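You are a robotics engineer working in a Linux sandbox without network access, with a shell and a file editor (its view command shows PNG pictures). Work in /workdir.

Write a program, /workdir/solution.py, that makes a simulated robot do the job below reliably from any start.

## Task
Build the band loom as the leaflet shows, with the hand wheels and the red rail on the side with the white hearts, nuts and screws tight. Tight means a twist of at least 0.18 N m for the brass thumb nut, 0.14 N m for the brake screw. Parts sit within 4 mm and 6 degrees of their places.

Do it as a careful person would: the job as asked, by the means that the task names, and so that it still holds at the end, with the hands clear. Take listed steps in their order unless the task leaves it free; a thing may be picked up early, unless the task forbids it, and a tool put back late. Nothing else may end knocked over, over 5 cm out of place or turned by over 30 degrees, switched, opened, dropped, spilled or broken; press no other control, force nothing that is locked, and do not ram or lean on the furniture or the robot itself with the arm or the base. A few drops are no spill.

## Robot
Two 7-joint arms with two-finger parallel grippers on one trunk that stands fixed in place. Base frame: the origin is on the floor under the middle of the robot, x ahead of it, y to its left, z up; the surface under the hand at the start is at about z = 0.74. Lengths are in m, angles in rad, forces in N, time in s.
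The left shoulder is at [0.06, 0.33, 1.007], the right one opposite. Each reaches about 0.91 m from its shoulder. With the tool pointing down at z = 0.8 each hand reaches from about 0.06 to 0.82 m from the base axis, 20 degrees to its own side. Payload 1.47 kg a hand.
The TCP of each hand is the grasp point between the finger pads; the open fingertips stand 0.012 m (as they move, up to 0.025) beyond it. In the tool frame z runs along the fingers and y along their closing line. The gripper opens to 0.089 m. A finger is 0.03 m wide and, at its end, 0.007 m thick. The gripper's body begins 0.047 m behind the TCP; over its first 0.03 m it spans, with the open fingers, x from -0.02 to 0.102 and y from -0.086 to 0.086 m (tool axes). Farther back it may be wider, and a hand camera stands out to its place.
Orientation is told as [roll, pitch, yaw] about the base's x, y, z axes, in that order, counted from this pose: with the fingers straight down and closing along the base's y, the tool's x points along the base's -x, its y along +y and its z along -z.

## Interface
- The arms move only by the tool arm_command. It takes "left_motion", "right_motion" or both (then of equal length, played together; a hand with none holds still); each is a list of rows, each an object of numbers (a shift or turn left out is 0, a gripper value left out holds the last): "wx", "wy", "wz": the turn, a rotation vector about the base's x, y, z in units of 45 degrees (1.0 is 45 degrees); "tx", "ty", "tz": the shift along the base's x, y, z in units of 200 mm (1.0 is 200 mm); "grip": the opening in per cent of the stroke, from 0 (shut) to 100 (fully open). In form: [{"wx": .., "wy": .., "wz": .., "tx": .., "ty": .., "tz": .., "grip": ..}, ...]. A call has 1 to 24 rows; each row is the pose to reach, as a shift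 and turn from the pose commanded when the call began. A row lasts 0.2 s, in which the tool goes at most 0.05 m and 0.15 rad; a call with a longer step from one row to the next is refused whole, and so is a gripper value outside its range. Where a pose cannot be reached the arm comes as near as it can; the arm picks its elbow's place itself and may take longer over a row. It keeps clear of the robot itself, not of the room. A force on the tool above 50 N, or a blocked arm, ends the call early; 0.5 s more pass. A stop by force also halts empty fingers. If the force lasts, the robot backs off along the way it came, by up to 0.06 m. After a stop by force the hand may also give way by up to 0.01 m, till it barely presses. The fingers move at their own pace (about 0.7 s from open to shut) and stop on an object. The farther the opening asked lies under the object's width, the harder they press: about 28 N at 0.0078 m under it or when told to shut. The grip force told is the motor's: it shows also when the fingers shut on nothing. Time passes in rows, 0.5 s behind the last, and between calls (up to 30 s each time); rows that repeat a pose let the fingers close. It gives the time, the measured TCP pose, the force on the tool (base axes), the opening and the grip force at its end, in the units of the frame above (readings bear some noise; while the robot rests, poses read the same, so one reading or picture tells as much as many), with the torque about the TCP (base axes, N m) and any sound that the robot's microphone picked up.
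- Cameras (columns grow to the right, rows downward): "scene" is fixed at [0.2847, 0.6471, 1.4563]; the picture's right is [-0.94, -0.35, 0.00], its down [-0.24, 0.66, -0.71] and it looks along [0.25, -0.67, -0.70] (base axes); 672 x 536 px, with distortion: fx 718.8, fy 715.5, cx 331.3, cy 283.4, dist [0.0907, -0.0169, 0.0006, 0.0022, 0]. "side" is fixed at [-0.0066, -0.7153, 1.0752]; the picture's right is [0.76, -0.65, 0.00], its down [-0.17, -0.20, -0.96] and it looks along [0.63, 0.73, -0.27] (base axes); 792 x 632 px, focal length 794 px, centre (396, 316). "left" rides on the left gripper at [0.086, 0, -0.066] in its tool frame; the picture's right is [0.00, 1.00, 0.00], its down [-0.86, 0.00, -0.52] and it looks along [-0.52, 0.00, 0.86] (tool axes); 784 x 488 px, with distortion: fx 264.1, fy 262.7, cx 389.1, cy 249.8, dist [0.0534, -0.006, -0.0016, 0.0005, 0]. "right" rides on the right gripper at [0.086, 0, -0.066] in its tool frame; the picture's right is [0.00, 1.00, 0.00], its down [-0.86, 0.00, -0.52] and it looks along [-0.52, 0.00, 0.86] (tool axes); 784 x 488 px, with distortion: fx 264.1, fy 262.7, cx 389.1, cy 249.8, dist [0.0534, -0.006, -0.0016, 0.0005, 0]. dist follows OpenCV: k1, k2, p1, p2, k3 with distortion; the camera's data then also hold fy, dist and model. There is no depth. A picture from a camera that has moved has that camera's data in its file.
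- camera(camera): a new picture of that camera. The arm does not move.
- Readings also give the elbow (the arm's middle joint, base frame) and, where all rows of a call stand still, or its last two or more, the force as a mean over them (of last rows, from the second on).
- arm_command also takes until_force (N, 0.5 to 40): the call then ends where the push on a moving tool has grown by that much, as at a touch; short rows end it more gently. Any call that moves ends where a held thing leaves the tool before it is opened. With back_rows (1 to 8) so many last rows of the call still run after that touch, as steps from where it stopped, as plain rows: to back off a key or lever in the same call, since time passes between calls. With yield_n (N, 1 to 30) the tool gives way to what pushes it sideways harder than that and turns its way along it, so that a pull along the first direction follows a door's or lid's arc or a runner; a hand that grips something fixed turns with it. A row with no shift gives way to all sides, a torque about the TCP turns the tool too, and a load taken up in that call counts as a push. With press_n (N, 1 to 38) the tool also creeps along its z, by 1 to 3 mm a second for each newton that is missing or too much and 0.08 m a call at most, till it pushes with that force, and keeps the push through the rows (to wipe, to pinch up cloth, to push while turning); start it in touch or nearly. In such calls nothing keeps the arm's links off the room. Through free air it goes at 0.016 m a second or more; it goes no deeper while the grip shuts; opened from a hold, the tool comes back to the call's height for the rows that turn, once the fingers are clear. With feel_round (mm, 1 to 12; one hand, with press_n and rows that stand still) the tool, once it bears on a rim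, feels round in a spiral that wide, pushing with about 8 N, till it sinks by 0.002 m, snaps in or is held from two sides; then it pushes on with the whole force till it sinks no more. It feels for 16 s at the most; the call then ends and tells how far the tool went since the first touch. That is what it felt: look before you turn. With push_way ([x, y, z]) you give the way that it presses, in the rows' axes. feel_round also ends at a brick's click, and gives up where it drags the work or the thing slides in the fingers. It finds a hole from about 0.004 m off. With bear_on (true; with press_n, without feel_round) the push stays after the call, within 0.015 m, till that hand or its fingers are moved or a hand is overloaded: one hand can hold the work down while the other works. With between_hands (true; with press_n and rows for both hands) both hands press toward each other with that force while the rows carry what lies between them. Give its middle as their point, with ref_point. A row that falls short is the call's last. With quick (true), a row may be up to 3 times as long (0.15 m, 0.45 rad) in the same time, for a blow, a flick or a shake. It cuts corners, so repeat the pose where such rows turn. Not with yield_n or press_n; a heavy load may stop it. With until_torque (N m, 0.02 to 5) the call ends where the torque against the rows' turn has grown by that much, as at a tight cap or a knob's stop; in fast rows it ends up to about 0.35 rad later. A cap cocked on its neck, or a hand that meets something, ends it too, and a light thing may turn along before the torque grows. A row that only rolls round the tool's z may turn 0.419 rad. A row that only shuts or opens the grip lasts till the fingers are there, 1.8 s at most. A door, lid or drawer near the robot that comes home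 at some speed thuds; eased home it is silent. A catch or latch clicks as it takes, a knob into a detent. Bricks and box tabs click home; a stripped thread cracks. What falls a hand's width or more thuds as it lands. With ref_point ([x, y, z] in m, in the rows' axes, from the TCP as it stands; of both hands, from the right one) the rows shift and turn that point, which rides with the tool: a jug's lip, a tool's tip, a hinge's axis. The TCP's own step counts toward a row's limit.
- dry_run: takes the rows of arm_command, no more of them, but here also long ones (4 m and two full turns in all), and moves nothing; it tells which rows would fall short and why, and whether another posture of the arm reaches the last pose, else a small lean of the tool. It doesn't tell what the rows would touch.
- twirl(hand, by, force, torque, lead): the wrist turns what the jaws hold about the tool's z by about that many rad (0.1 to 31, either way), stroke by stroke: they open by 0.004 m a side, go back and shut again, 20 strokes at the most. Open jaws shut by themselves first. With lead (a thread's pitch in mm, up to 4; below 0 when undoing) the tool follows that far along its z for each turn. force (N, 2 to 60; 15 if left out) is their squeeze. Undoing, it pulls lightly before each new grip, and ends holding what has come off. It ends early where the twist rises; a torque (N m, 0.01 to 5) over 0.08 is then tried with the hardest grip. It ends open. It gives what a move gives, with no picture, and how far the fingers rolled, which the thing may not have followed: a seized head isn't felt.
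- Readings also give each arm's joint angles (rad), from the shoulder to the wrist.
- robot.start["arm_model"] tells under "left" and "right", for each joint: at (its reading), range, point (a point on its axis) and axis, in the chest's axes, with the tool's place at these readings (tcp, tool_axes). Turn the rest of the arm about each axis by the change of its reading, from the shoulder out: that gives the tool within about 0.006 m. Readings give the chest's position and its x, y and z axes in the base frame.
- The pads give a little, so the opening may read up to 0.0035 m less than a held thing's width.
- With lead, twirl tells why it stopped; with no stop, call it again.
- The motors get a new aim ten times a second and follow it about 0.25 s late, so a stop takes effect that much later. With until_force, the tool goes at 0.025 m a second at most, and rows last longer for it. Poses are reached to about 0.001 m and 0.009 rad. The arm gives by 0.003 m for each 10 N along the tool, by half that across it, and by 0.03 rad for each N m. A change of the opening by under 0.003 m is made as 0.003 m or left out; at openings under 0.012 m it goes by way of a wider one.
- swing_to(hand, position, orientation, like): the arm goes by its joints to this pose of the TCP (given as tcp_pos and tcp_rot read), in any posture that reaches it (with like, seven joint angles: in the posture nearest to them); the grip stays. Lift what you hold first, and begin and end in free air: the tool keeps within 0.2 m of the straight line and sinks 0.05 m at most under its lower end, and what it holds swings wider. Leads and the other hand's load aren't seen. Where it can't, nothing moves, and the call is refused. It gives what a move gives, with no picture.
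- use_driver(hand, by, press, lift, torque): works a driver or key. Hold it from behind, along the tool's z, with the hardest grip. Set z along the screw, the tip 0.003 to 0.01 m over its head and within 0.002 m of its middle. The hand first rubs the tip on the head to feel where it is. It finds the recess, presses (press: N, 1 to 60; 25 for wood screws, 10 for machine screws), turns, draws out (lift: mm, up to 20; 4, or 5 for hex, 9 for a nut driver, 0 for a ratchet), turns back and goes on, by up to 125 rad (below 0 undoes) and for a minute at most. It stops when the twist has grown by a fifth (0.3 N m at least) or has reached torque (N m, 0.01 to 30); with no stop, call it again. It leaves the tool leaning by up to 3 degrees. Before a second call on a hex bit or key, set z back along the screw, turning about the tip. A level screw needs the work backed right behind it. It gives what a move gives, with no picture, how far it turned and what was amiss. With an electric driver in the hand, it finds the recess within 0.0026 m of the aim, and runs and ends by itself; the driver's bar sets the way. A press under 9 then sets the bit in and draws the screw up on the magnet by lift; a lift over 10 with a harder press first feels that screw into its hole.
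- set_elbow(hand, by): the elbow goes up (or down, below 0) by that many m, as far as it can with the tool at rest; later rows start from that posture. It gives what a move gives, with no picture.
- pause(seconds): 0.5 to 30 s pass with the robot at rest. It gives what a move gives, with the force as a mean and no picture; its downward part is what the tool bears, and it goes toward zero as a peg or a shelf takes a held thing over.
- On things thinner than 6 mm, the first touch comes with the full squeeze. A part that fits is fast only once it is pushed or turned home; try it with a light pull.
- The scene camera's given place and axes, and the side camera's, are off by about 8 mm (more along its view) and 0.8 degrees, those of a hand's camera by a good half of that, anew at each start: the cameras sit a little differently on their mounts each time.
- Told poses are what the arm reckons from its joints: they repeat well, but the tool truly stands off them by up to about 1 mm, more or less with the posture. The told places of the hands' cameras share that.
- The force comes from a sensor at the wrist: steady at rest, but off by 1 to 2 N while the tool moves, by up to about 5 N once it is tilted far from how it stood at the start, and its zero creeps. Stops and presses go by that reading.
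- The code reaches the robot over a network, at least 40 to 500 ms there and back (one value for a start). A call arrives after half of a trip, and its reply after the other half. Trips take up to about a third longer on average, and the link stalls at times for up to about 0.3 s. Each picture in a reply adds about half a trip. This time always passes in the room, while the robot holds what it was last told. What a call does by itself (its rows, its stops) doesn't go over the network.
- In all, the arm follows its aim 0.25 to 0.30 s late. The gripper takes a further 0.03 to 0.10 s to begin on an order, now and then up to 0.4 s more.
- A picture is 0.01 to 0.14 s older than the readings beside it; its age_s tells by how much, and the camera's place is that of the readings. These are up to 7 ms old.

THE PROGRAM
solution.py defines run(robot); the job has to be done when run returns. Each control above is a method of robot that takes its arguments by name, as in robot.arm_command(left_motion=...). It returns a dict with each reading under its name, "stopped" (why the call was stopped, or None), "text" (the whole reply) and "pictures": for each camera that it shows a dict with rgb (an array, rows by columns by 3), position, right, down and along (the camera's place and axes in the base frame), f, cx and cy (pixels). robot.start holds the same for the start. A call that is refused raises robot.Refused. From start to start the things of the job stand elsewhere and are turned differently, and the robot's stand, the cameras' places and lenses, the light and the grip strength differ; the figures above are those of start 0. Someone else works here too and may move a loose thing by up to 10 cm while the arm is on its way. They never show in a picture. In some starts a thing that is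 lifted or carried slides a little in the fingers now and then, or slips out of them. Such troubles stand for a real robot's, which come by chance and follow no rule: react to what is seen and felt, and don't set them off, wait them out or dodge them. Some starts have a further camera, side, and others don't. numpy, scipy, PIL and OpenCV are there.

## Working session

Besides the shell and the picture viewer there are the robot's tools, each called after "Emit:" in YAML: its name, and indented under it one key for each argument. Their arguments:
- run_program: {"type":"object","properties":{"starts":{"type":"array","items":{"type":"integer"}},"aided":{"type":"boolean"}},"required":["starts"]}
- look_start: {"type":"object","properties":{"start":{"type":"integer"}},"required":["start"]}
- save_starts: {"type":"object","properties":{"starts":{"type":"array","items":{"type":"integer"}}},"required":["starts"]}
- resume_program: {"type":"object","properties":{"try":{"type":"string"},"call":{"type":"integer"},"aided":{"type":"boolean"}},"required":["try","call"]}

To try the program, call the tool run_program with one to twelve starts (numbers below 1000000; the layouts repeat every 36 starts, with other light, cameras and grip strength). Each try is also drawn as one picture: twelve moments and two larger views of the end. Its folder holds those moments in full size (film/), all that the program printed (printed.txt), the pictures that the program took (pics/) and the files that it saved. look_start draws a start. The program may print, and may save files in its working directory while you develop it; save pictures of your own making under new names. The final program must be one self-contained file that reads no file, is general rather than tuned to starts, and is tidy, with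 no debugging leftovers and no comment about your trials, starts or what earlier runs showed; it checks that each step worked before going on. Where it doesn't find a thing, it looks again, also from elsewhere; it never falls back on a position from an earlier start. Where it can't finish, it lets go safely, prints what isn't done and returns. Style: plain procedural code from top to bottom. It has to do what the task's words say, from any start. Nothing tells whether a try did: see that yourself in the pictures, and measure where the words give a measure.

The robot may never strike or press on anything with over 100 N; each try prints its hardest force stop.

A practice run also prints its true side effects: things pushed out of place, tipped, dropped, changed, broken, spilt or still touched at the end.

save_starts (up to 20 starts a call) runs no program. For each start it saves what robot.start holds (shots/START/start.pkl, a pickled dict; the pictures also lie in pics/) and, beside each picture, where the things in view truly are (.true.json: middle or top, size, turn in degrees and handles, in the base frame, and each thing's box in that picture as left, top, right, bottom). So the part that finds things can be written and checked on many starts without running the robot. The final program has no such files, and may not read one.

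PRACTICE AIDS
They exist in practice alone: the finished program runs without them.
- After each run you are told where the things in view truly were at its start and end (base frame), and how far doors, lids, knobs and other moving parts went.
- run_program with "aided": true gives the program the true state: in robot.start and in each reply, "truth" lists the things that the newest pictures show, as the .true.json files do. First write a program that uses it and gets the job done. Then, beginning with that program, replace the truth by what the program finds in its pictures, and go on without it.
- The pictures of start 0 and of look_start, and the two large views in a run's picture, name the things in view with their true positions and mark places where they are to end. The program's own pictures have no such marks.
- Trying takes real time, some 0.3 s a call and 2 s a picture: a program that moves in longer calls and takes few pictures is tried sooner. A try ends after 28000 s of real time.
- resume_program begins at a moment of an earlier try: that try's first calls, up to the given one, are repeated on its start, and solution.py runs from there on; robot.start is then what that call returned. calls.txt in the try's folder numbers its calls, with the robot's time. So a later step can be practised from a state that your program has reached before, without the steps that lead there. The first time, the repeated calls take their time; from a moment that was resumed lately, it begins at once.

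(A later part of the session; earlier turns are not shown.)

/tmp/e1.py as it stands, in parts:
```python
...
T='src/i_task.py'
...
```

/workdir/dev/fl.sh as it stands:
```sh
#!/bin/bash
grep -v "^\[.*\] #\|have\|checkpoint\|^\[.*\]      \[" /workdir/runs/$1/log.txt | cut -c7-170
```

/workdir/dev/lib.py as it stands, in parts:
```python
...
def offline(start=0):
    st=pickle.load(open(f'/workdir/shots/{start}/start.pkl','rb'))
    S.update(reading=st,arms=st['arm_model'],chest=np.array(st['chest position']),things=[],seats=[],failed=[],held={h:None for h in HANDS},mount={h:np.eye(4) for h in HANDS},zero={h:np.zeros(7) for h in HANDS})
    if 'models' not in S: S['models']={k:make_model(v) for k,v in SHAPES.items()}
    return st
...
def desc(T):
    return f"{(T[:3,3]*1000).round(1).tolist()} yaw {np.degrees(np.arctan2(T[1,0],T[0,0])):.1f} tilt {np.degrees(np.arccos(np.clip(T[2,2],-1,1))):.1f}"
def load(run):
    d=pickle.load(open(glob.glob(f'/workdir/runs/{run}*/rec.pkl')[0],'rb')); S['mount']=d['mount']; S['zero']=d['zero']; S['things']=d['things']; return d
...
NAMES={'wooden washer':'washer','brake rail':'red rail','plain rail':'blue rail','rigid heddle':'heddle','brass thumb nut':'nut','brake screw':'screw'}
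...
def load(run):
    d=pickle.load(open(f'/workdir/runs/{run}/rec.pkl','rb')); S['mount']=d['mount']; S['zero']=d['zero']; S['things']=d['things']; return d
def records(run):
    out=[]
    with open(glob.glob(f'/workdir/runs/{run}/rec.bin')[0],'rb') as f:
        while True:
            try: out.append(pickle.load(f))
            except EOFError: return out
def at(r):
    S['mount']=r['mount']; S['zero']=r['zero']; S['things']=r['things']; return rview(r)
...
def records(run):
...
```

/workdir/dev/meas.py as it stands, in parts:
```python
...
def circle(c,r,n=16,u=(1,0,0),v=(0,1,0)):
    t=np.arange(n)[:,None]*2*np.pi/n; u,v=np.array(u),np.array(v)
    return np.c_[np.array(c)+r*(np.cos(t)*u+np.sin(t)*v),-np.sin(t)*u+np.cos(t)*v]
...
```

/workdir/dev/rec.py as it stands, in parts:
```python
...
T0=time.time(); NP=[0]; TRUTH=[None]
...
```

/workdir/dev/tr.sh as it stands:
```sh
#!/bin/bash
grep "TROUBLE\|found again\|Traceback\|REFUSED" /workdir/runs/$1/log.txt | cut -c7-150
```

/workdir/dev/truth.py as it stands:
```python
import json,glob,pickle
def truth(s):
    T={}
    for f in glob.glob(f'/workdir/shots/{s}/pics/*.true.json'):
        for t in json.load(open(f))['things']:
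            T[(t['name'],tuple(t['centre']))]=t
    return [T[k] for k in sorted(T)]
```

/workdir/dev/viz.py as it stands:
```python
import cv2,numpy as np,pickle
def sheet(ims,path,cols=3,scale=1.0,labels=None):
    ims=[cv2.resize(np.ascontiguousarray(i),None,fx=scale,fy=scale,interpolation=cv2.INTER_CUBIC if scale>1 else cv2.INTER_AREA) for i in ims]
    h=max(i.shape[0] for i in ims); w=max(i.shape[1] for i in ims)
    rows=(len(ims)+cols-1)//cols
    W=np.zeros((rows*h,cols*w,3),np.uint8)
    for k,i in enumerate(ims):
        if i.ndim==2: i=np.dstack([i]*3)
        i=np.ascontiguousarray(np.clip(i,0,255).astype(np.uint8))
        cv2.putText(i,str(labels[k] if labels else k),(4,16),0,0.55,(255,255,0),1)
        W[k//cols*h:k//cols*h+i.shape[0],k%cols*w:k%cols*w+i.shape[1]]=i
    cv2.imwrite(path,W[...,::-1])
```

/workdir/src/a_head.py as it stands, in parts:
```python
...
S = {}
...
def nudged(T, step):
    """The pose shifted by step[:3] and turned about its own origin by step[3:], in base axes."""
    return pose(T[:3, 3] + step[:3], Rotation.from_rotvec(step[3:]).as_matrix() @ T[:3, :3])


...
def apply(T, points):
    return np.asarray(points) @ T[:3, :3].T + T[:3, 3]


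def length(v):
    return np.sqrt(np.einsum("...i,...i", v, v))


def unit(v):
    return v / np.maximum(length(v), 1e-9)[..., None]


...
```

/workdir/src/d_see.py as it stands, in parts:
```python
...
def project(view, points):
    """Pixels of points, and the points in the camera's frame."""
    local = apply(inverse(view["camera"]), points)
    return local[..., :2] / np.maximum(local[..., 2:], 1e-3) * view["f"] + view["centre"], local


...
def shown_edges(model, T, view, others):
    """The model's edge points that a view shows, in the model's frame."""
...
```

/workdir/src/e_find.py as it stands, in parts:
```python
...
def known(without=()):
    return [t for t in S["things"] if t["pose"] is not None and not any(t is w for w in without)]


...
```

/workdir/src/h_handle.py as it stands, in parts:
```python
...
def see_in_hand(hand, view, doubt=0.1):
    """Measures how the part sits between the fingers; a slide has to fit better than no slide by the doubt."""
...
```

View /workdir/pics/a.png

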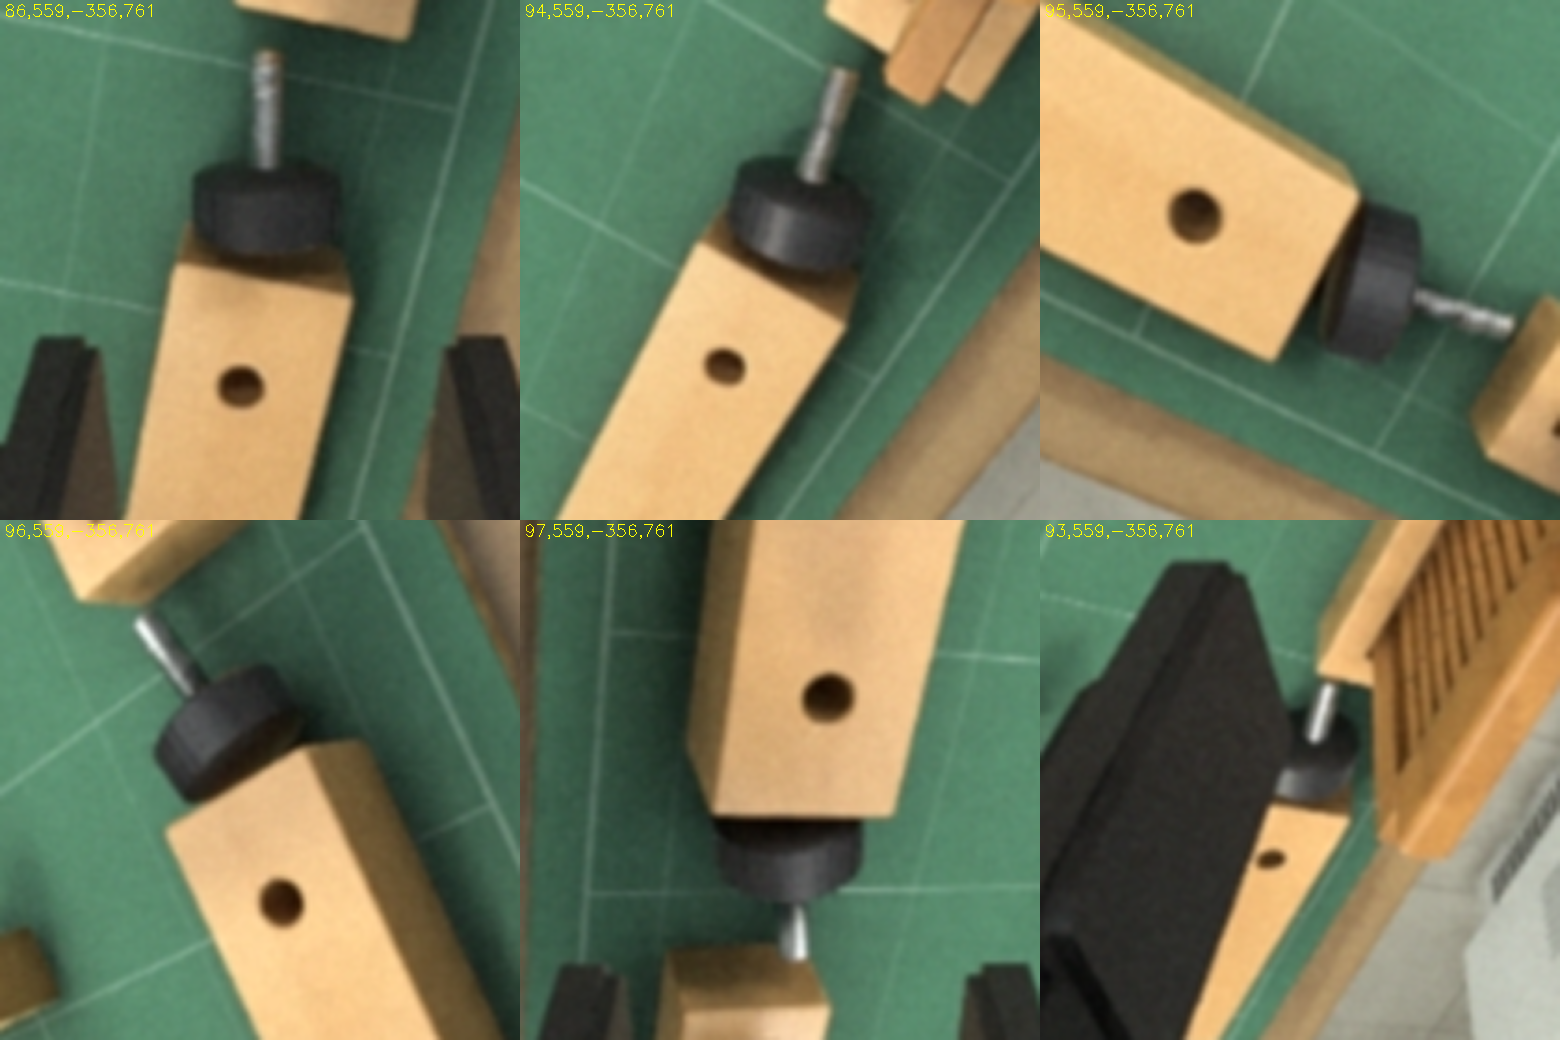

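```bash
cd /workdir; for r in runs/018* runs/020* runs/021*; do grep -A400 "slipped out" $r/log.txt | awk -v r=${r#runs/} '/slipped out/{k=1} k&&/found again/{print r, $0; k=0}' | sed 's/\[ *[0-9]* *[0-9]*\] found again//' | cut -c1-100; done; for s in 193 195 198 204; do echo == $s; bash dev/tr.sh 021_start$s | grep TROUBLE | cut -c1-90; done
```

```text
018_start113  notched post [946.6, 443.6, 748.8] yaw 103.4 tilt 90.0 0.71 False loose
018_start114  grooved post [338.1, -119.1, 763.8] yaw -147.4 tilt 90.0 0.78 False loose
018_start114  screw [581.3, -259.5, 764.1] yaw 179.4 tilt 180.0 0.64 False loose
018_start126  blue rail [642.2, 22.6, 748.9] yaw 92.7 tilt 90.0 0.73 False loose
018_start138  notched post [658.1, 402.7, 749.1] yaw 108.4 tilt 90.0 0.71 True loose
020_start146  washer [275.5, 394.1, 751.3] yaw -0.1 tilt 0.0 0.77 False loose
020_start149  red rail [498.9, 179.5, 757.7] yaw -94.4 tilt 180.0 0.74 False loose
020_start158  screw [456.8, -379.7, 761.0] yaw -15.9 tilt 90.0 0.62 False loose
020_start159  warp beam [607.0, -93.8, 768.0] yaw 146.8 tilt 90.0 0.59 False loose
020_start167  grooved post [700.6, 414.5, 766.2] yaw 49.3 tilt 90.0 0.74 False loose
020_start167  grooved post [701.3, 416.9, 766.2] yaw 53.9 tilt 90.0 0.78 False loose
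020_start167  grooved post [703.4, 416.9, 766.0] yaw 57.0 tilt 90.0 0.8 False loose
020_start167  grooved post [684.2, 351.2, 766.0] yaw 49.3 tilt 90.0 0.82 False loose
020_start170  notched post [624.1, 298.6, 781.7] yaw 115.9 tilt 0.0 0.71 False loose
020_start170  nut [423.2, 127.2, 755.1] yaw 0.0 tilt 0.0 0.61 True loose
020_start170  screw [497.7, -278.1, 760.6] yaw -146.8 tilt 90.0 0.56 False loose
020_start177  heddle [608.4, -25.1, 816.9] yaw 76.5 tilt 0.0 0.64 False seated
020_start177  washer [759.3, 51.0, 751.2] yaw 27.7 tilt 90.0 0.36 False loose
021_start193  grooved post [629.1, 301.7, 755.7] yaw -19.0 tilt 90.0 0.67 False loose
021_start193  blue rail [586.6, 56.1, 749.3] yaw -90.7 tilt 0.0 0.82 True loose
021_start193  nut [253.0, 464.0, 755.4] yaw -5.2 tilt 0.0 0.61 True loose
021_start193  screw [549.5, -265.5, 761.7] yaw -31.0 tilt 90.0 0.51 False loose
021_start198  blue rail [597.8, 29.6, 757.0] yaw -101.3 tilt 180.0 0.74 False loose
021_start203  blue rail [749.4, 47.8, 757.9] yaw 90.4 tilt 0.0 0.83 False loose
== 193
 301] TROUBLE the grooved post slipped out of the fingers
 487] TROUBLE the grooved post needs a second look
 614] TROUBLE the blue rail slipped out of the fingers
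 946] TROUBLE the nut slipped out of the fingers
1180] TROUBLE the screw slipped out of the fingers
1224] TROUBLE the screw does not show where it was
1294] TROUBLE the screw does not show where it was
1366] TROUBLE the screw needs a second look
1611] TROUBLE the screw does not show where it was
== 195
1066] TROUBLE the screw does not show where it was
1362] TROUBLE the screw does not show where it was
1410] TROUBLE the screw needs a second look
== 198
 420] TROUBLE the grooved post does not show where it was
 594] TROUBLE the blue rail slipped out of the fingers
1272] TROUBLE the screw needs a second look
1499] TROUBLE the screw does not show where it was
1797] TROUBLE the screw did not go in
2059] TROUBLE the screw did not go in
2084] TROUBLE the screw needs a second look
== 204
 782] TROUBLE the nut needs a second look
1193] TROUBLE the screw does not show where it was
1262] TROUBLE the screw does not show where it was
1527] TROUBLE the screw did not go in
1815] TROUBLE the screw did not go in
2095] TROUBLE the screw needs a second look
2206] TROUBLE the screw needs a second look
2280] TROUBLE the screw does not show where it was
2488] TROUBLE no way to grip the screw was found
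```

```bash
cd /workdir; for s in 204 198; do echo == $s; bash dev/fl.sh 021_start$s | awk '/PLAN screw/{k=1} k' | awk '/left [0-9-]/{n++; if(n%8!=1) next} {print}' | grep -v "loom\|^ *[0-9]*\]    round [^s]" | cut -c1-135 | head -75; done
```

```text
== 204
1181] PLAN screw right 4.8 stop
1193] pick screw 0.45 [ 1.2  1.1 -0.   0.   0.  49.7] [244.8, -237.6, 760.8] yaw -40.2 tilt 90.0
1193] TROUBLE the screw does not show where it was
1207] found again screw [244.7, -237.2, 760.5] yaw -43.4 tilt 90.0 0.57 True loose
1207] PLAN screw right 4.8 stop
1228] pick screw 0.44 [-0.1 -0.5 -0.   0.   0.  25.6] [244.6, -237.7, 760.5] yaw -41.5 tilt 90.0
1242] in hand 0.51 [1.8 0.6 0.  0.2] 0.33 [ 1.1  0.9  0.6 38.9] 
1250] placed 0.39 [  1.5   0.1  -0.   -0.    0.  -27.3]
1250] PLAN screw left 2.8 final
1262] pick screw 0.39 [ 0.9  0.5 -0.   0.   0.1 -0.4] [422.2, -129.5, 757.4] yaw 177.7 tilt 66.0
1262] TROUBLE the screw does not show where it was
1286] found again screw [422.5, -127.3, 757.1] yaw -170.1 tilt 62.1 0.54 True loose
1301] pick screw 0.64 [-0.5  0.4 -0.1 -0.1  6.4 -7.6] [422.0, -126.9, 757.0] yaw -170.6 tilt 61.8
1315] in hand 0.35 [ 0.  -0.1  0.1  0.1] 0.40 [ 1.000e-01  1.000e-01 -1.000e-01 -1.183e+02] SLID
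1315] ref 0.71 [-0.5  0.5  0.  -0.2  0.  -1. ]
1318] in hand 0.46 [ 1.3 -0.  -0.1  0.1] 0.25 [ 2.000e-01  2.000e-01 -2.000e-01  2.429e+02] 
1318] ref 0.78 [-0.1 -0.1  0.   0.   0.  -0.9]
1343] left 13.4 aim, at [ 0.2 -0.6  0.6 -0.4] push [ 0.1 -0.7]
1367] left 13.3 aim, at [-0.8 -1.2 -0.9 -1.2] push [-0.4 -0.1]
1391] left 13.6 aim, at [0.6 0.  0.4 0.3] push [ 0.  -0.2]
1414] left 13.4 aim, at [1.4 1.6 1.7 2. ] push [-0.2 -0.4]
1423] in hand 0.55 [-0.2  0.  -0.1 -0.1] 0.48 [-0.   0.3 -0.2 -7.4] 
1423] ref 0.8 [ 0.1  0.2 -0.  -0.2  0.  -1.5]
1445] left 13.2 aim, at [1.  0.4 1.3 0.6] push [0.2 0. ]
1468] left 13.1 aim, at [-0.8  1.2 -0.7  1.7] push [0.7 0. ]
1493] left 13.1 aim, at [-0.  -0.8  0.5 -1.1] push [ 0.5 -0. ]
1516] left 13.1 aim, at [-2.   1.2 -1.4  1.7] push [ 0.2 -0.1]
1527] TROUBLE the screw did not go in
1538] in hand 0.37 [ 0.4  1.3  0.  -0.2] 0.19 [  0.8   1.1 -10.7 161. ] 
1548] in hand 0.55 [-0.2 -1.9  0.  -0. ] 0.47 [  0.8  -1.9  -3.6 -67.7] 
1557] placed 0.38 [-1.2  0.1  0.   0.  -0.  64.9]
1566] pick screw 0.65 [-1.7 -0.  -0.   0.  -0.1 -0.5] [416.8, -130.0, 757.4] yaw -176.6 tilt 66.0
1578] in hand 0.59 [-0.9 -0.  -0.  -0.1] 0.56 [ -0.2   0.1  -2.2 -32.1] 
1578] ref 0.9 [ 0.7 -0.   0.   0.   0.   3.2]
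1594] left 12.1 aim, at [0.8 0.4 0.9 0. ] push [-0.2 -0.1]
1618] left 11.8 aim, at [-1.2 -0.4 -0.6 -0.8] push [-0.1 -0.3]
1643] left 11.5 aim, at [-1.6 -0.2 -1.4 -0.7] push [-0.6 -0.1]
1672] left 11.3 aim, at [ 1.2 -1.   1.3 -1. ] push [-0.2 -0.2]
1696] in hand 0.60 [ 0.9  0.1 -0.  -0.1] 0.51 [ 0.7  0.  -6.6  0.6] 
1696] ref 0.9 [ 0.1 -0.   0.   0.   0.  -0.6]
1710] left 10.6 aim, at [ 0.8 -0.2  0.4 -0.7] push [-0.1 -0.2]
1733] left 10.3 aim, at [ 1.4  0.2  1.5 -0.2] push [ 0.2 -0.1]
1758] left 10.0 aim, at [-2.2  0.  -2.1  0.1] push [0.4 0.1]
1788] left 9.8 aim, at [ 0.2  1.6 -0.2  1.7] push [ 0.2 -0.3]
1815] TROUBLE the screw did not go in
1825] in hand 0.54 [-1.1 -0.  -0.  -0.1] 0.51 [ 0.4 -0.2 -3.8  4.4] 
1834] in hand 0.55 [ 1.2 -0.3 -0.1 -0.2] 0.39 [ -0.3  -0.4  -0.1 -59.8] 
1841] placed 0.82 [ 1.4  0.6  0.  -0.   0.  12.5]
1856] pick screw 0.83 [ 0.   0.1  0.  -0.  -0.  -0.2] [241.3, 215.6, 757.4] yaw 90.9 tilt 66.0
1871] in hand 0.51 [-2.1 -0.  -0.  -0.1] 0.56 [ -0.9   0.6  -4.4 -46. ] SLID
1871] ref 0.83 [ 0.4 -0.3  0.   0.1  0.   5.3]
1873] in hand 0.73 [ 0.2 -0.4  0.  -0.1] 0.55 [ -0.2  -0.4   0.6 -28.4] 
1873] ref 0.81 [-0.2  0.3  0.   0.  -0.  -5.3]
1880] left 9.6 aim, at [ 0.   0.   0.1 -0.1] push [-0.3 -0.6]
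1904] left 9.5 aim, at [ 0.2 -1.   0.7 -0.8] push [-0.2 -0.5]
1927] left 9.2 aim, at [-0.2  1.4  0.7  1. ] push [-0.2 -0.8]
1950] left 9.0 aim, at [0.2 0.2 0.5 0.1] push [-0.4 -0.4]
1978] left 8.8 aim, at [-1.4  0.8 -2.   0.9] push [-0.6 -0.8]
1980] in hand 0.62 [ 0.3  0.4  0.  -0.1] 0.56 [ -0.5   0.3   1.5 -32.3] 
1980] ref 0.82 [ 0.1 -0.2  0.  -0.  -0.   0.1]
2008] left 8.6 aim, at [ 1.  -0.6  1.3 -0.7] push [0.1 0.2]
2034] left 8.2 aim, at [-1.   1.2 -0.9  1.9] push [-0.2  0.2]
2057] left 8.2 aim, at [-1.8  0.6 -1.5  0.5] push [-0.3  0.4]
2088] left 8.0 aim, at [-2.  -0.  -1.8  0. ] push [-0.1  0. ]
2095] ref 0.77 [-0.  -0.3  0.   0.  -0.  -1.3]
2095] placed 0.0 [-0.4  0.4 -0.  -0.6 -0.6  0. ]
2095] TROUBLE the screw needs a second look
2118] found again screw [321.4, 244.2, 764.4] yaw -171.2 tilt 180.0 0.65 False loose
2141] pick screw 0.73 [ 0.  -0.3  0.  -0.1 -0.1  0. ] [321.4, 243.9, 764.4] yaw -171.2 tilt 180.0
2155] in hand 0.43 [ 0.4 -0.1 -0.   0.1] 0.34 [-0.1  0.4 -3.9 86.3] 
2164] placed 0.64 [  1.3  -0.5  -0.    0.   -0.  -12.2]
2164] PLAN screw right 6.2 stop
2182] pick screw 0.55 [ -0.    0.6  -0.   -0.1   0.1 -14.9] [241.1, 215.0, 761.0] yaw -46.6 tilt 90.0
2198] in hand 0.37 [ 1.2  1.3 -0.   0. ] 0.23 [ 1.000e-01  1.300e+00 -7.000e-01 -1.044e+02] 
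2206] placed 0.04 [  0.3  -0.1  -0.    0.   -0.1 -21.9]
== 198
1200] PLAN screw right 3.8 final
1220] pick screw 0.86 [ 2.2  0.8 -0.   0.   0.  13.4] [309.6, -297.3, 761.1] yaw -70.8 tilt 90.0
1235] in hand 0.67 [-2.2 -0.5  0.  -0. ] 0.32 [ -1.   -0.7   2.5 106.4] 
1235] ref 0.81 [ 0.2  0.4 -0.  -0.4  0.   2.2]
1242] left 13.0 aim, at [0.  0.  0.6 0.3] push [-0.5  0.1]
1269] left 3.1 aim, at [-1.6 -0.6 -1.6 -0.7] push [-0.2  0.5]
1272] ref 0.83 [ 0.1 -0.1 -0.  -0.6  0.1  0.5]
1272] placed 0.9 [-0.4 -0.4 -0.   1.8  2.5 -0.1]
1272] TROUBLE the screw needs a second look
1315] found again screw [392.2, -81.2, 837.8] yaw 121.2 tilt 0.6 0.71 True seated
1326] ref 0.86 [-0.2 -0.4 -0.  -0.4  0.  -2.6]
1326] on thread 0.86 [-0.2 -0.1 -0.6  1.  -1.1  0. ] [392.7, -80.9, 837.6] yaw -0.0 tilt 0.1
1491] turned 38.484
1491] ref 0.83 [-0.   0.  -0.  -0.4  0.  -0.7]
1491] on thread 0.84 [ 0.  -0.1 -6.3  1.5  1.  -0. ] [392.5, -81.3, 831.9] yaw -0.1 tilt 0.1
1499] pick screw 0.41 [ 0.   1.2  0.  -0.   0.1 48.8] [406.1, -329.9, 760.8] yaw 2.5 tilt 90.0
1499] TROUBLE the screw does not show where it was
1517] found again screw [405.9, -329.1, 760.8] yaw 179.2 tilt 90.0 0.58 True loose
1536] pick screw 0.51 [ 0.6  0.3 -0.  -0.  -0.  -3.6] [406.5, -328.8, 760.8] yaw 179.1 tilt 90.0
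1549] in hand 0.57 [ 0.1  0.1 -0.  -0. ] 0.44 [  -0.3    0.2   -1.2 -104.7] 
1557] placed 0.61 [-1.3 -0.7  0.  -0.1 -0.  16.6]
1570] pick screw 0.72 [  0.5  -0.1  -0.   -0.1   0.  -17.9] [409.3, 253.3, 761.0] yaw 179.9 tilt 90.0
1585] in hand 0.44 [1.7 1.7 0.2 0.1] 0.48 [  -0.9    1.8   -0.3 -156.6] SLID
1585] ref 0.82 [-0.7 -0.7  0.   0.3 -0.  -2.5]
1587] in hand 0.50 [ 1.9  0.1  0.2 -0.4] 0.37 [-0.2  0.3  0.5 -8.9] 
1587] ref 0.86 [ 0.1  0.5 -0.  -0.1 -0.  -0.3]
1606] left 13.9 aim, at [ 0.4 -0.6  0.1 -0.7] push [0. 0.]
1630] left 13.7 aim, at [-1.  -0.6 -1.1 -0.5] push [-0.1 -0.2]
1654] left 13.8 aim, at [ 0.4  0.2  0.8 -0. ] push [ 0.3 -0.1]
1678] left 14.1 aim, at [0.4 0.6 0.7 0.5] push [-0.4  0.1]
1693] in hand 0.53 [-0.1 -0.5  0.  -0.5] 0.53 [ -0.2  -0.5  -0.2 -28.7] SLID
1693] ref 0.82 [ 0.1 -0.   0.  -0.  -0.  -0.7]
1709] left 13.6 aim, at [-0.  -0.4 -0.6 -1.1] push [-0.  -0.1]
1733] left 13.5 aim, at [-0.   0.6  0.2  1.1] push [-0.  -0.4]
1757] left 13.5 aim, at [-1.6 -1.  -2.7 -0.9] push [-0.3  0.1]
1781] left 13.4 aim, at [-1.2  1.4 -0.5  1.1] push [ 0.1 -0.3]
1797] TROUBLE the screw did not go in
1808] in hand 0.54 [ 0.4 -1.3  0.  -0.2] 0.35 [ 0.3 -1.5  0.1 -5.6] 
1821] in hand 0.56 [ 0.5  1.2  0.  -0.2] 0.38 [  1.    1.   -2.7 -46.9] 
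1829] placed 0.46 [-0.2 -0.2 -0.   0.  -0.  -2.9]
1838] pick screw 0.88 [-0.3 -4.3 -0.   0.1 -0.  -2.9] [289.6, 204.6, 757.4] yaw -91.3 tilt 66.0
1849] in hand 0.45 [-1.8 -0.1 -0.  -0.1] 0.57 [ -0.4  -0.7  -4.1 -58.1] SLID
1849] ref 0.96 [ 0.6  0.   0.   0.  -0.   2.1]
1851] in hand 0.74 [ 0.  -0.3  0.  -0.1] 0.50 [ -0.1  -0.2  -4.7 -33.4] 
1851] ref 0.98 [-0.1  0.   0.   0.  -0.   0.3]
1861] left 11.4 aim, at [-0.2  0.4  0.1  0.5] push [-0.1 -0. ]
1885] left 11.4 aim, at [-0.2 -1.  -0.5 -0.7] push [-0.2  0.3]
1909] left 11.3 aim, at [ 0.8 -0.2  1.3  0.5] push [-0.1 -0.1]
1932] left 11.3 aim, at [-1.4  1.2 -1.4  1.1] push [-0.1 -0.3]
1955] in hand 0.71 [-0.  -0.3  0.  -0.1] 0.63 [ -0.5  -0.3   0.4 -41.4] 
1955] ref 0.99 [ 0.1  0.   0.   0.  -0.   0.3]
1962] left 11.3 aim, at [ 0.   0.  -0.2  0.1] push [-0.2 -0.3]
1986] left 11.1 aim, at [-0.2  1.  -1.4  0.8] push [-0.1  0.1]
2010] left 11.0 aim, at [ 0.2 -0.4 -0.1 -0.5] push [ 0.1 -0.3]
2034] left 11.1 aim, at [ 0.8 -1.4  1.1 -2. ] push [-0.1 -0. ]
2058] left 10.8 aim, at [ 0.  -2.  -0.2 -1.9] push [-0.1 -0. ]
2059] TROUBLE the screw did not go in
2069] in hand 0.75 [-0.3  1.8 -0.1 -0.2] 0.54 [-0.   1.9 -0.6  2.4] 
2076] in hand 0.70 [ 1.3 -1.3  0.  -0.1] 0.51 [  -0.4   -1.2   -0.3 -105.9] 
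2084] placed 0.88 [-0.4 -3.5 -0.   0.1 -0.  -4.8]
2084] TROUBLE the screw needs a second look
2099] found again screw [289.8, 208.8, 760.7] yaw 88.7 tilt 90.0 0.67 True loose
2112] pick screw 0.93 [ 0.   0.1  0.  -0.1 -0.  -1.4] [289.8, 208.8, 760.7] yaw 90.0 tilt 90.0
2125] in hand 0.70 [ 1.1 -0.8 -0.  -0.1] 0.59 [   0.3   -1.    -1.4 -111.9] 
2125] ref 0.9 [-0.2  0.4  0.   0.   0.  -1.9]
2136] ref 0.86 [-0.1 -0.   0.   0.1  0.1 -1.1]
2136] placed 0.91 [ 0.   0.4  0.3 -1.2  1.2 -0. ]
2149] ref 0.78 [ 0.1 -0.4  0.   0.   0.   3.1]
2149] on thread 0.88 [ 0.1  0.   0.  -0.4  1.4  0. ] [392.3, 137.8, 837.9] yaw 0.1 tilt 0.2
2306] turned 37.227000000000004
2306] ref 0.94 [-0.1  0.6  0.   0.   0.2  1.2]
2306] on thread 0.83 [ 0.2 -0.  -6.1  1.5  3.3 -0. ] [392.0, 138.3, 831.7] yaw 0.1 tilt 0.2
2306] PLAN heddle right 1.7 final
2310] pick heddle 0.81 [ 0.1  0.1  0.  -0.   0.1 -1.5] [510.1, -354.9, 795.6] yaw 90.0 tilt 0.0
2322] in hand 0.64 [ 1.1 -0.3  0.   0.1] 0.44 [  -0.3   -0.3   -1.6 -101.3] 
```

```bash
cd /workdir; for p in "198 1851" "198 1955" "198 1587" "204 1873" "204 1578" "204 1423" "198 2125"; do set -- $p; grep -B3 " $2\] in hand" runs/021_start$1/log.txt | grep "arm_c\|picture" | tail -2 | cut -c7-130; done; awk -F'[][ ]+' '$3+0>=1851 && $3+0<=1875' runs/021_start198/log.txt | cut -c7-180 | head -30
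```

```text
1851] #690 arm_c l n=2  p=[392.7, 150.9, 896.2] r=[0, 34, 90] F=[0.7, -1.0, 0.6] gap=25.2 q357=[0.1, 0.9, -1.9] 
1851] #691 picture 120 left
1955] #760 arm_c l n=2  p=[392.0, 150.6, 897.6] r=[1, 33, 90] F=[0.8, -0.9, 0.5] gap=25.2 q357=[0.1, 0.8, -1.9] 
1955] #761 picture 121 left
1587] #525 arm_c l n=3  p=[394.8, 150.6, 893.5] r=[0, -36, -105] F=[0.7, -0.9, -0.1] gap=25.2 q357=[0.2, 0.8, 1.0] 
1587] #526 picture 110 left
1873] #794 arm_c l n=2  p=[340.3, 176.2, 898.0] r=[0, 33, -90] F=[-0.6, -0.8, -0.3] gap=25.3 q357=[1.3, -0.1, 2.2] 
1873] #795 picture 118 left
1578] #607 arm_c l n=19  p=[339.7, 200.1, 892.8] r=[0, 30, 90] F=[-0.7, -0.8, -0.3] gap=25.6 q357=[-0.0, 0.7, -1.9] 
1578] #608 picture 108 left
1423] #515 arm_c l n=2  p=[343.8, 202.9, 892.1] r=[0, -38, -105] F=[-0.6, -0.8, -0.4] gap=25.3 q357=[0.1, 0.8, 0.9] 
1423] #516 picture 100 left
2125] #858 arm_c l n=2  p=[398.6, 155.5, 884.6] r=[1, 60, 75] F=[0.8, -1.3, 0.6] gap=25.2 q357=[-0.1, 1.0, -2.5] 
2125] #859 picture 132 left
1851] #690 arm_c l n=2  p=[392.7, 150.9, 896.2] r=[0, 34, 90] F=[0.7, -1.0, 0.6] gap=25.2 q357=[0.1, 0.9, -1.9] 
1851] #691 picture 120 left
1851] in hand 0.74 [ 0.  -0.3  0.  -0.1] 0.50 [ -0.1  -0.2  -4.7 -33.4] 
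1851] loom [0.79 0.76] [ 0.3 -0.4  0. ]
1851] ref 0.98 [-0.1  0.   0.   0.  -0.   0.3]
1853] #692 arm_c l n=3  p=[392.6, 150.9, 897.1] r=[0, 34, 90] F=[0.8, -1.0, 0.0] gap=25.2 q357=[0.1, 0.9, -1.9] 
1857] #693 arm_c l n=20 {'until_force': 4} p=[392.2, 150.8, 882.7] r=[0, 34, 90] F=[0.6, -0.7, 0.9] gap=25.2 q357=[0.1, 0.9, -2.0] stopped in row 15 (left hand): touch
1858] #694 arm_c l n=14 {'until_force': 4} p=[392.6, 150.7, 882.8] r=[0, 33, 90] F=[0.5, -0.5, 1.0] gap=25.2 q357=[0.1, 0.9, -2.0] stopped in row 3 (left hand): touch
1858] left 11.6 aim, at [ 0.   0.   0.  -0.3] push [-0.5  0.2]
1860] #695 arm_c l n=3  p=[391.4, 150.6, 885.0] r=[0, 34, 90] F=[0.5, -0.8, 0.7] gap=25.2 q357=[0.1, 0.9, -2.0] 
1861] #696 arm_c l n=16 {'until_force': 4} p=[391.8, 150.6, 882.6] r=[0, 33, 90] F=[0.7, -0.9, 0.8] gap=25.2 q357=[0.1, 0.9, -2.0] stopped in row 5 (left hand): touch
1861] left 11.4 aim, at [-0.2  0.4  0.1  0.5] push [-0.1 -0. ]
1863] #697 arm_c l n=3  p=[392.2, 151.6, 884.8] r=[0, 34, 90] F=[0.5, -0.7, 0.5] gap=25.2 q357=[0.1, 0.9, -2.0] 
1865] #698 arm_c l n=15 {'until_force': 4} p=[392.5, 151.5, 882.8] r=[0, 33, 90] F=[0.6, -0.5, 0.8] gap=25.2 q357=[0.1, 0.9, -2.0] stopped in row 5 (left hand): touch
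1865] left 11.6 aim, at [-0.8 -0.  -0.8 -0.2] push [-0.5  0.1]
1866] #699 arm_c l n=3  p=[391.7, 150.3, 884.6] r=[0, 33, 90] F=[0.8, -0.8, 0.5] gap=25.2 q357=[0.1, 0.9, -2.0] 
1868] #700 arm_c l n=15 {'until_force': 4} p=[393.2, 149.6, 882.7] r=[0, 34, 90] F=[0.6, -1.0, 1.0] gap=25.2 q357=[0.1, 0.9, -2.0] stopped in row 4 (left hand): touch
1868] left 11.5 aim, at [ 0.8  0.   1.1 -0.9] push [-0.   0.1]
1869] #701 arm_c l n=3  p=[391.8, 149.5, 884.6] r=[0, 34, 90] F=[0.7, -0.8, 0.2] gap=25.2 q357=[0.1, 0.9, -2.0] 
1870] #702 arm_c l n=15 {'until_force': 4} p=[392.0, 150.3, 882.7] r=[0, 34, 90] F=[0.8, -1.0, 1.0] gap=25.2 q357=[0.1, 0.9, -2.0] stopped in row 4 (left hand): touch
1870] left 11.5 aim, at [1.  0.2 0.4 0.3] push [ 0.  -0.1]
1872] #703 arm_c l n=3  p=[391.4, 151.4, 884.7] r=[0, 33, 90] F=[0.8, -0.9, -0.1] gap=25.2 q357=[0.1, 0.9, -2.0] 
1874] #704 arm_c l n=15 {'until_force': 4} p=[392.6, 151.7, 882.7] r=[0, 33, 90] F=[0.6, -1.0, 1.0] gap=25.2 q357=[0.1, 0.9, -2.0] stopped in row 5 (left hand): touch
1874] left 11.5 aim, at [-0.8  0.6 -1.  -0.3] push [-0.   0.1]
1875] #705 arm_c l n=3  p=[392.2, 150.6, 884.7] r=[0, 34, 90] F=[0.6, -0.8, 0.0] gap=25.2 q357=[0.1, 0.9, -2.0] 
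```

```bash
cd /workdir; cat > dev/w9.py <<'E'
"""held part with overlay: w9.py run:pic ... (uses the in-hand pose recorded with the next picture if same hold)"""
import sys; sys.path.insert(0,'/workdir/dev')
from lib import *
import lib
lib.log=lambda *a:None
offline(); ims=[]; cache={}
for a in sys.argv[1:]:
    run,i=a.split(':'); i=int(i)
    if run not in cache: cache={run:records(run)}
    r=cache[run][i]; v=at(r); h=r['hand']; held=dict(r['held'],pose=None); S['held'][h]=held
    w=see_in_hand(h,v); T=v['tool']@held['in_hand']
    uv=project(v,T[:3,3])[0].astype(int); H=110
    im=cv2.resize(cv2.copyMakeBorder(v['rgb'],H,H,H,H,0)[uv[1]:uv[1]+2*H,uv[0]:uv[0]+2*H],(550,550),interpolation=cv2.INTER_CUBIC)
    for t in [dict(kind=held['kind'],pose=T)]+[t for t in known() if t['kind']=='red rail']:
        e=shown_edges(S['models'][t['kind']],t['pose'],v,[])
        for q in (project(v,apply(t['pose'],e[:,:3]))[0]-uv+H+0.5)*2.5-0.5: cv2.circle(im,(int(round(q[0])),int(round(q[1]))),1,(255,0,255) if t['kind']!='red rail' else (0,255,255),-1)
    ims.append(im)
    print(a,round(w,2),desc(T),'in hand',(held['in_hand'][:3,3]*1000).round(1),held['in_hand'][:3,2].round(2),[(t['centre'],t.get('tilt')) for t in r['truth'] or [] if NAMES.get(t['name'],t['name'])==held['kind']])
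sheet(ims,'pics/a.png',cols=3,scale=1,labels=sys.argv[1:])
E
python3 dev/w9.py 021_start198:120 021_start198:110 021_start198:132 021_start204:118 021_start204:108 021_start204:100
```

```text
021_start198:120 0.74 [393.6, 138.3, 862.9] yaw -90.4 tilt 0.2 in hand [-8.  -1.1 34.8] [ 0.55 -0.   -0.84] [([0.393, 0.143, 0.865], 20)]
021_start198:110 0.5 [392.5, 135.1, 864.1] yaw -105.1 tilt 0.3 in hand [ 4.6  1.8 33. ] [-0.59  0.   -0.81] [([0.392, 0.139, 0.864], 9)]
021_start198:132 0.7 [394.4, 138.0, 863.4] yaw 74.6 tilt 0.5 in hand [-9.4 -0.8 26.2] [ 0.87 -0.   -0.5 ] [([0.394, 0.138, 0.863], 1)]
021_start204:118 0.73 [340.3, 188.3, 863.9] yaw -90.2 tilt 0.5 in hand [-8.2  0.2 35.5] [ 0.54  0.   -0.84] [([0.364, -0.324, 0.761], 90)]
021_start204:108 0.59 [339.6, 188.7, 864.0] yaw 90.2 tilt 0.3 in hand [-5.  -0.  30.7] [ 0.5   0.   -0.87] [([0.364, -0.324, 0.761], 90)]
021_start204:100 0.55 [340.1, 187.6, 864.0] yaw -105.1 tilt 0.3 in hand [ 5.4  0.1 31.8] [-0.62 -0.   -0.79] [([0.364, -0.324, 0.761], 90)]
```

View /workdir/pics/a.png

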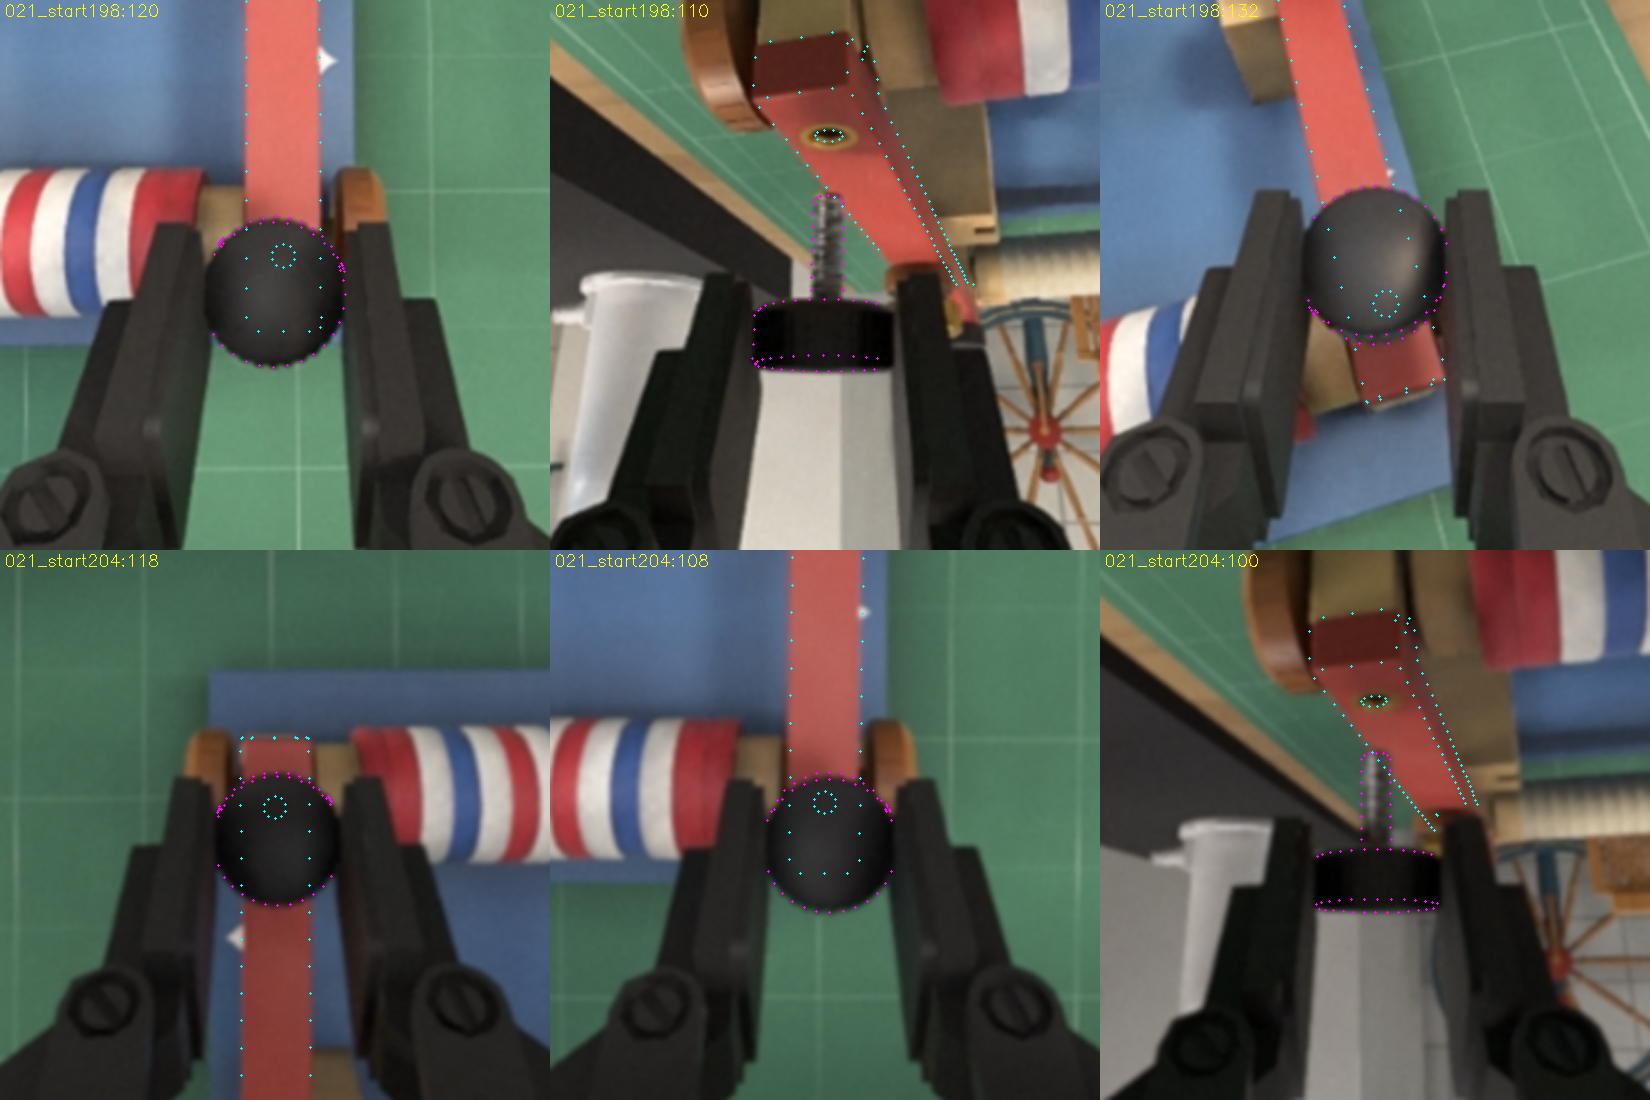

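```bash
cd /workdir; cat > dev/s5.py <<'E'
"""collect pictures with a held screw that the truth lists"""
import sys,os; sys.path.insert(0,'/workdir/dev')
from lib import *
import lib
lib.log=lambda *a:None
offline(); out=[]
for run in sys.argv[1:]:
    run=os.path.basename(run)
    try: R=records(run)
    except Exception: continue
    for i,r in enumerate(R):
        if r['held'] and r['held']['kind']=='screw' and r['truth']:
            S['mount'],S['zero']=r['mount'],r['zero']
            T=nudged(r['tool'],r['levers']@r['zero'][r['hand']])@r['held']['in_hand']
            tr=[t for t in r['truth'] if t['name']=='brake screw' and length(np.array(t['centre'])-T[:3,3])<0.02]
            if tr: out.append(dict(r,run=run,i=i,true=tr[0],first=not R[i-1]['held'],before=R[i-1] if not R[i-1]['held'] else None))
    del R
pickle.dump(out,open('dev/screws.pkl','wb')); print(len(out)); print(out[0]['true'])
E
python3 dev/s5.py runs/016* runs/018* runs/020* runs/021*; cat > dev/s6.py <<'E'
import sys,os; sys.path.insert(0,'/workdir/dev')
from lib import *
import lib
lib.log=lambda *a:None
offline()
tilt=lambda T:np.degrees(np.arccos(np.clip(T[2,2],-1,1)))
for r in pickle.load(open('dev/screws.pkl','rb')):
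    v=at(r); h=r['hand']; held=dict(r['held'],pose=None); S['held'][h]=held; T0=v['tool']@held['in_hand']
    if not r['first']: continue
    w=see_in_hand(h,v); T=v['tool']@held['in_hand']; c=np.array(r['true']['centre'])
    sight=np.degrees(np.arccos(unit(v['camera'][:3,3]-T0[:3,3])@T0[:3,2]))
    loc=lambda T:((c-T[:3,3])@v['tool'][:3,:3]*1000).round(0)
    print(r['run'][:3],r['run'][9:],r['i'],f"w{held['width']*1000:.0f} sight {sight:4.0f} tilt true {r['true'].get('tilt')} before {tilt(T0):.0f} after {tilt(T):.0f} score {w:.2f}",loc(T0),loc(T))
E
python3 dev/s6.py
```

```text
68
{'name': 'brake screw', 'centre': [0.461, 0.205, 0.769], 'size': [0.026, 0.026, 0.032], 'yaw': -107.0, 'tilt': 66, 'foot_top_z': [0.748, 0.789]}
016 72 75 w25 sight   41 tilt true 66 before 66 after 66 score 0.76 [ 1. -1.  0.] [ 1. -1.  0.]
016 72 78 w25 sight   11 tilt true 4 before 0 after 0 score 0.68 [ 1.  1. -1.] [ 1.  1. -1.]
016 73 98 w25 sight   27 tilt true 66 before 66 after 66 score 0.75 [1. 0. 0.] [ 2. -1.  1.]
016 73 104 w26 sight   14 tilt true 1 before 0 after 0 score 0.73 [ 1. -0.  1.] [ 1. -1.  1.]
016 75 130 w5 sight   50 tilt true 90 before 90 after 90 score 0.41 [ 2.  0. -2.] [ 1.  0. -2.]
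016 75 133 w25 sight   83 tilt true 1 before 0 after 0 score 0.57 [ 0. -1.  0.] [ 0. -0.  0.]
018 114 83 w25 sight  130 tilt true 65 before 66 after 66 score 0.46 [-0.  0.  1.] [-2. -0.  2.]
018 114 90 w25 sight  100 tilt true 0 before 0 after 0 score 0.60 [ 0.  0. -1.] [ 1.  1. -2.]
018 117 88 w12 sight   83 tilt true 67 before 66 after 66 score 0.59 [ 1.  1. -0.] [ 0.  1. -0.]
018 117 95 w26 sight   14 tilt true 3 before 0 after 0 score 0.69 [ 1. -0. -0.] [ 1. -1.  0.]
018 120 153 w5 sight  107 tilt true 90 before 90 after 90 score 0.44 [-0.  1.  1.] [0. 2. 2.]
018 120 159 w25 sight   15 tilt true 1 before 0 after 0 score 0.70 [ 2.  1. -1.] [ 2.  1. -1.]
018 124 82 w25 sight   85 tilt true 0 before 0 after 0 score 0.41 [-0.  1.  1.] [-0.  1.  1.]
018 125 80 w12 sight   87 tilt true 67 before 66 after 66 score 0.57 [-1.  1.  1.] [-2.  1.  1.]
018 125 86 w26 sight   15 tilt true 0 before 0 after 0 score 0.72 [ 2. -0. -0.] [ 2. -0. -0.]
018 127 93 w25 sight   42 tilt true 66 before 66 after 66 score 0.69 [ 2. -0. -0.] [ 2.  0. -0.]
018 127 96 w25 sight   14 tilt true 5 before 0 after 0 score 0.62 [ 2.  0. -1.] [ 3.  1. -1.]
018 129 83 w6 sight  107 tilt true 90 before 90 after 90 score 0.69 [ 1. -0.  0.] [1. 1. 0.]
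018 129 86 w25 sight   16 tilt true 1 before 0 after 0 score 0.74 [-0.  0. -1.] [ 1. -0.  1.]
020 146 82 w25 sight   16 tilt true 1 before 0 after 0 score 0.68 [-0. -1. -0.] [ 0. -1.  0.]
020 152 86 w25 sight   30 tilt true 66 before 66 after 66 score 0.73 [ 1.  0. -0.] [ 1. -1. -0.]
020 152 89 w26 sight   11 tilt true 5 before 0 after 0 score 0.69 [ 2.  0. -1.] [ 2. -1. -1.]
020 158 79 w25 sight   99 tilt true 0 before 0 after 0 score 0.56 [-0.  0. -0.] [ 0. -1. -1.]
020 164 76 w25 sight  103 tilt true 0 before 0 after 0 score 0.55 [-1.  0.  1.] [-1. -0.  0.]
020 170 102 w12 sight   88 tilt true 69 before 66 after 66 score 0.57 [ 1.  1. -0.] [-0.  0. -0.]
020 170 108 w25 sight   84 tilt true 2 before 0 after 0 score 0.46 [ 1. -0. -1.] [ 1. -1. -1.]
020 173 96 w25 sight   42 tilt true 66 before 66 after 66 score 0.74 [ 0.  0. -0.] [2. 0. 0.]
020 173 99 w25 sight   13 tilt true 5 before 0 after 0 score 0.57 [ 2.  1. -2.] [ 4.  0. -1.]
020 174 80 w26 sight  101 tilt true 0 before 0 after 0 score 0.48 [-1.  0. -0.] [-1.  0.  0.]
020 177 162 w12 sight   84 tilt true 67 before 66 after 66 score 0.61 [ 1. -2.  0.] [ 0. -1.  0.]
020 177 168 w25 sight   70 tilt true 1 before 0 after 0 score 0.51 [-2.  1. -1.] [-1. -0. -1.]
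021 184 73 w25 sight  133 tilt true 66 before 66 after 66 score 0.68 [-0. -0. -0.] [-0.  1. -0.]
021 184 76 w25 sight   15 tilt true 5 before 0 after 0 score 0.62 [ 2.  1. -2.] [ 2.  1. -2.]
021 185 115 w12 sight   87 tilt true 67 before 66 after 66 score 0.60 [ 0.  1. -1.] [ 0.  0. -1.]
021 185 121 w25 sight   14 tilt true 1 before 0 after 0 score 0.65 [ 1. -0. -0.] [ 1.  0. -0.]
021 190 68 w26 sight   26 tilt true 66 before 66 after 66 score 0.79 [ 1. -0. -1.] [ 1. -0. -1.]
021 190 71 w26 sight   14 tilt true 5 before 0 after 0 score 0.57 [ 2.  0. -2.] [ 3. -0. -1.]
021 191 69 w26 sight  113 tilt true 66 before 66 after 66 score 0.57 [-1. -1. -0.] [-2. -0. -0.]
021 191 72 w25 sight   13 tilt true 5 before 0 after 0 score 0.63 [ 2. -1. -1.] [ 2. -0. -1.]
021 193 124 w12 sight   86 tilt true 67 before 66 after 66 score 0.50 [-1. -0.  1.] [ 0. -0.  1.]
021 193 131 w25 sight   85 tilt true 5 before 0 after 0 score 0.43 [-1. -0. -0.] [-3. -0.  1.]
021 195 97 w12 sight   87 tilt true 70 before 66 after 66 score 0.53 [ 1. -0. -1.] [ 1. -0. -1.]
021 195 103 w25 sight   83 tilt true 1 before 0 after 0 score 0.42 [-2.  1.  1.] [-0.  1. -1.]
021 198 106 w12 sight   88 tilt true 92 before 90 after 90 score 0.57 [ 1. -1. -1.] [ 1. -1. -1.]
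021 198 109 w25 sight   85 tilt true 1 before 1 after 10 score 0.48 [-1.  1. -0.] [ 0. -1. -1.]
021 198 119 w25 sight   15 tilt true 24 before 0 after 4 score 0.57 [-5. -0. -1.] [-2.  0. -4.]
021 198 132 w25 sight   13 tilt true 1 before 0 after 0 score 0.70 [-1. -0. -1.] [-0.  0.  0.]
021 202 73 w25 sight  117 tilt true 66 before 66 after 66 score 0.48 [-1. -1.  0.] [ 0. -0.  0.]
021 202 76 w25 sight   14 tilt true 5 before 0 after 0 score 0.61 [ 0. -0.  1.] [ 0. -0.  1.]
021 203 79 w12 sight   85 tilt true 69 before 66 after 66 score 0.47 [ 2. -1. -1.] [ 1. -1. -1.]
021 203 82 w25 sight   14 tilt true 6 before 0 after 0 score 0.51 [ 3. -0. -2.] [ 4.  1. -1.]
021 204 152 w26 sight   72 tilt true 0 before 0 after 0 score 0.44 [0. 0. 1.] [ 1. -1. -0.]
```

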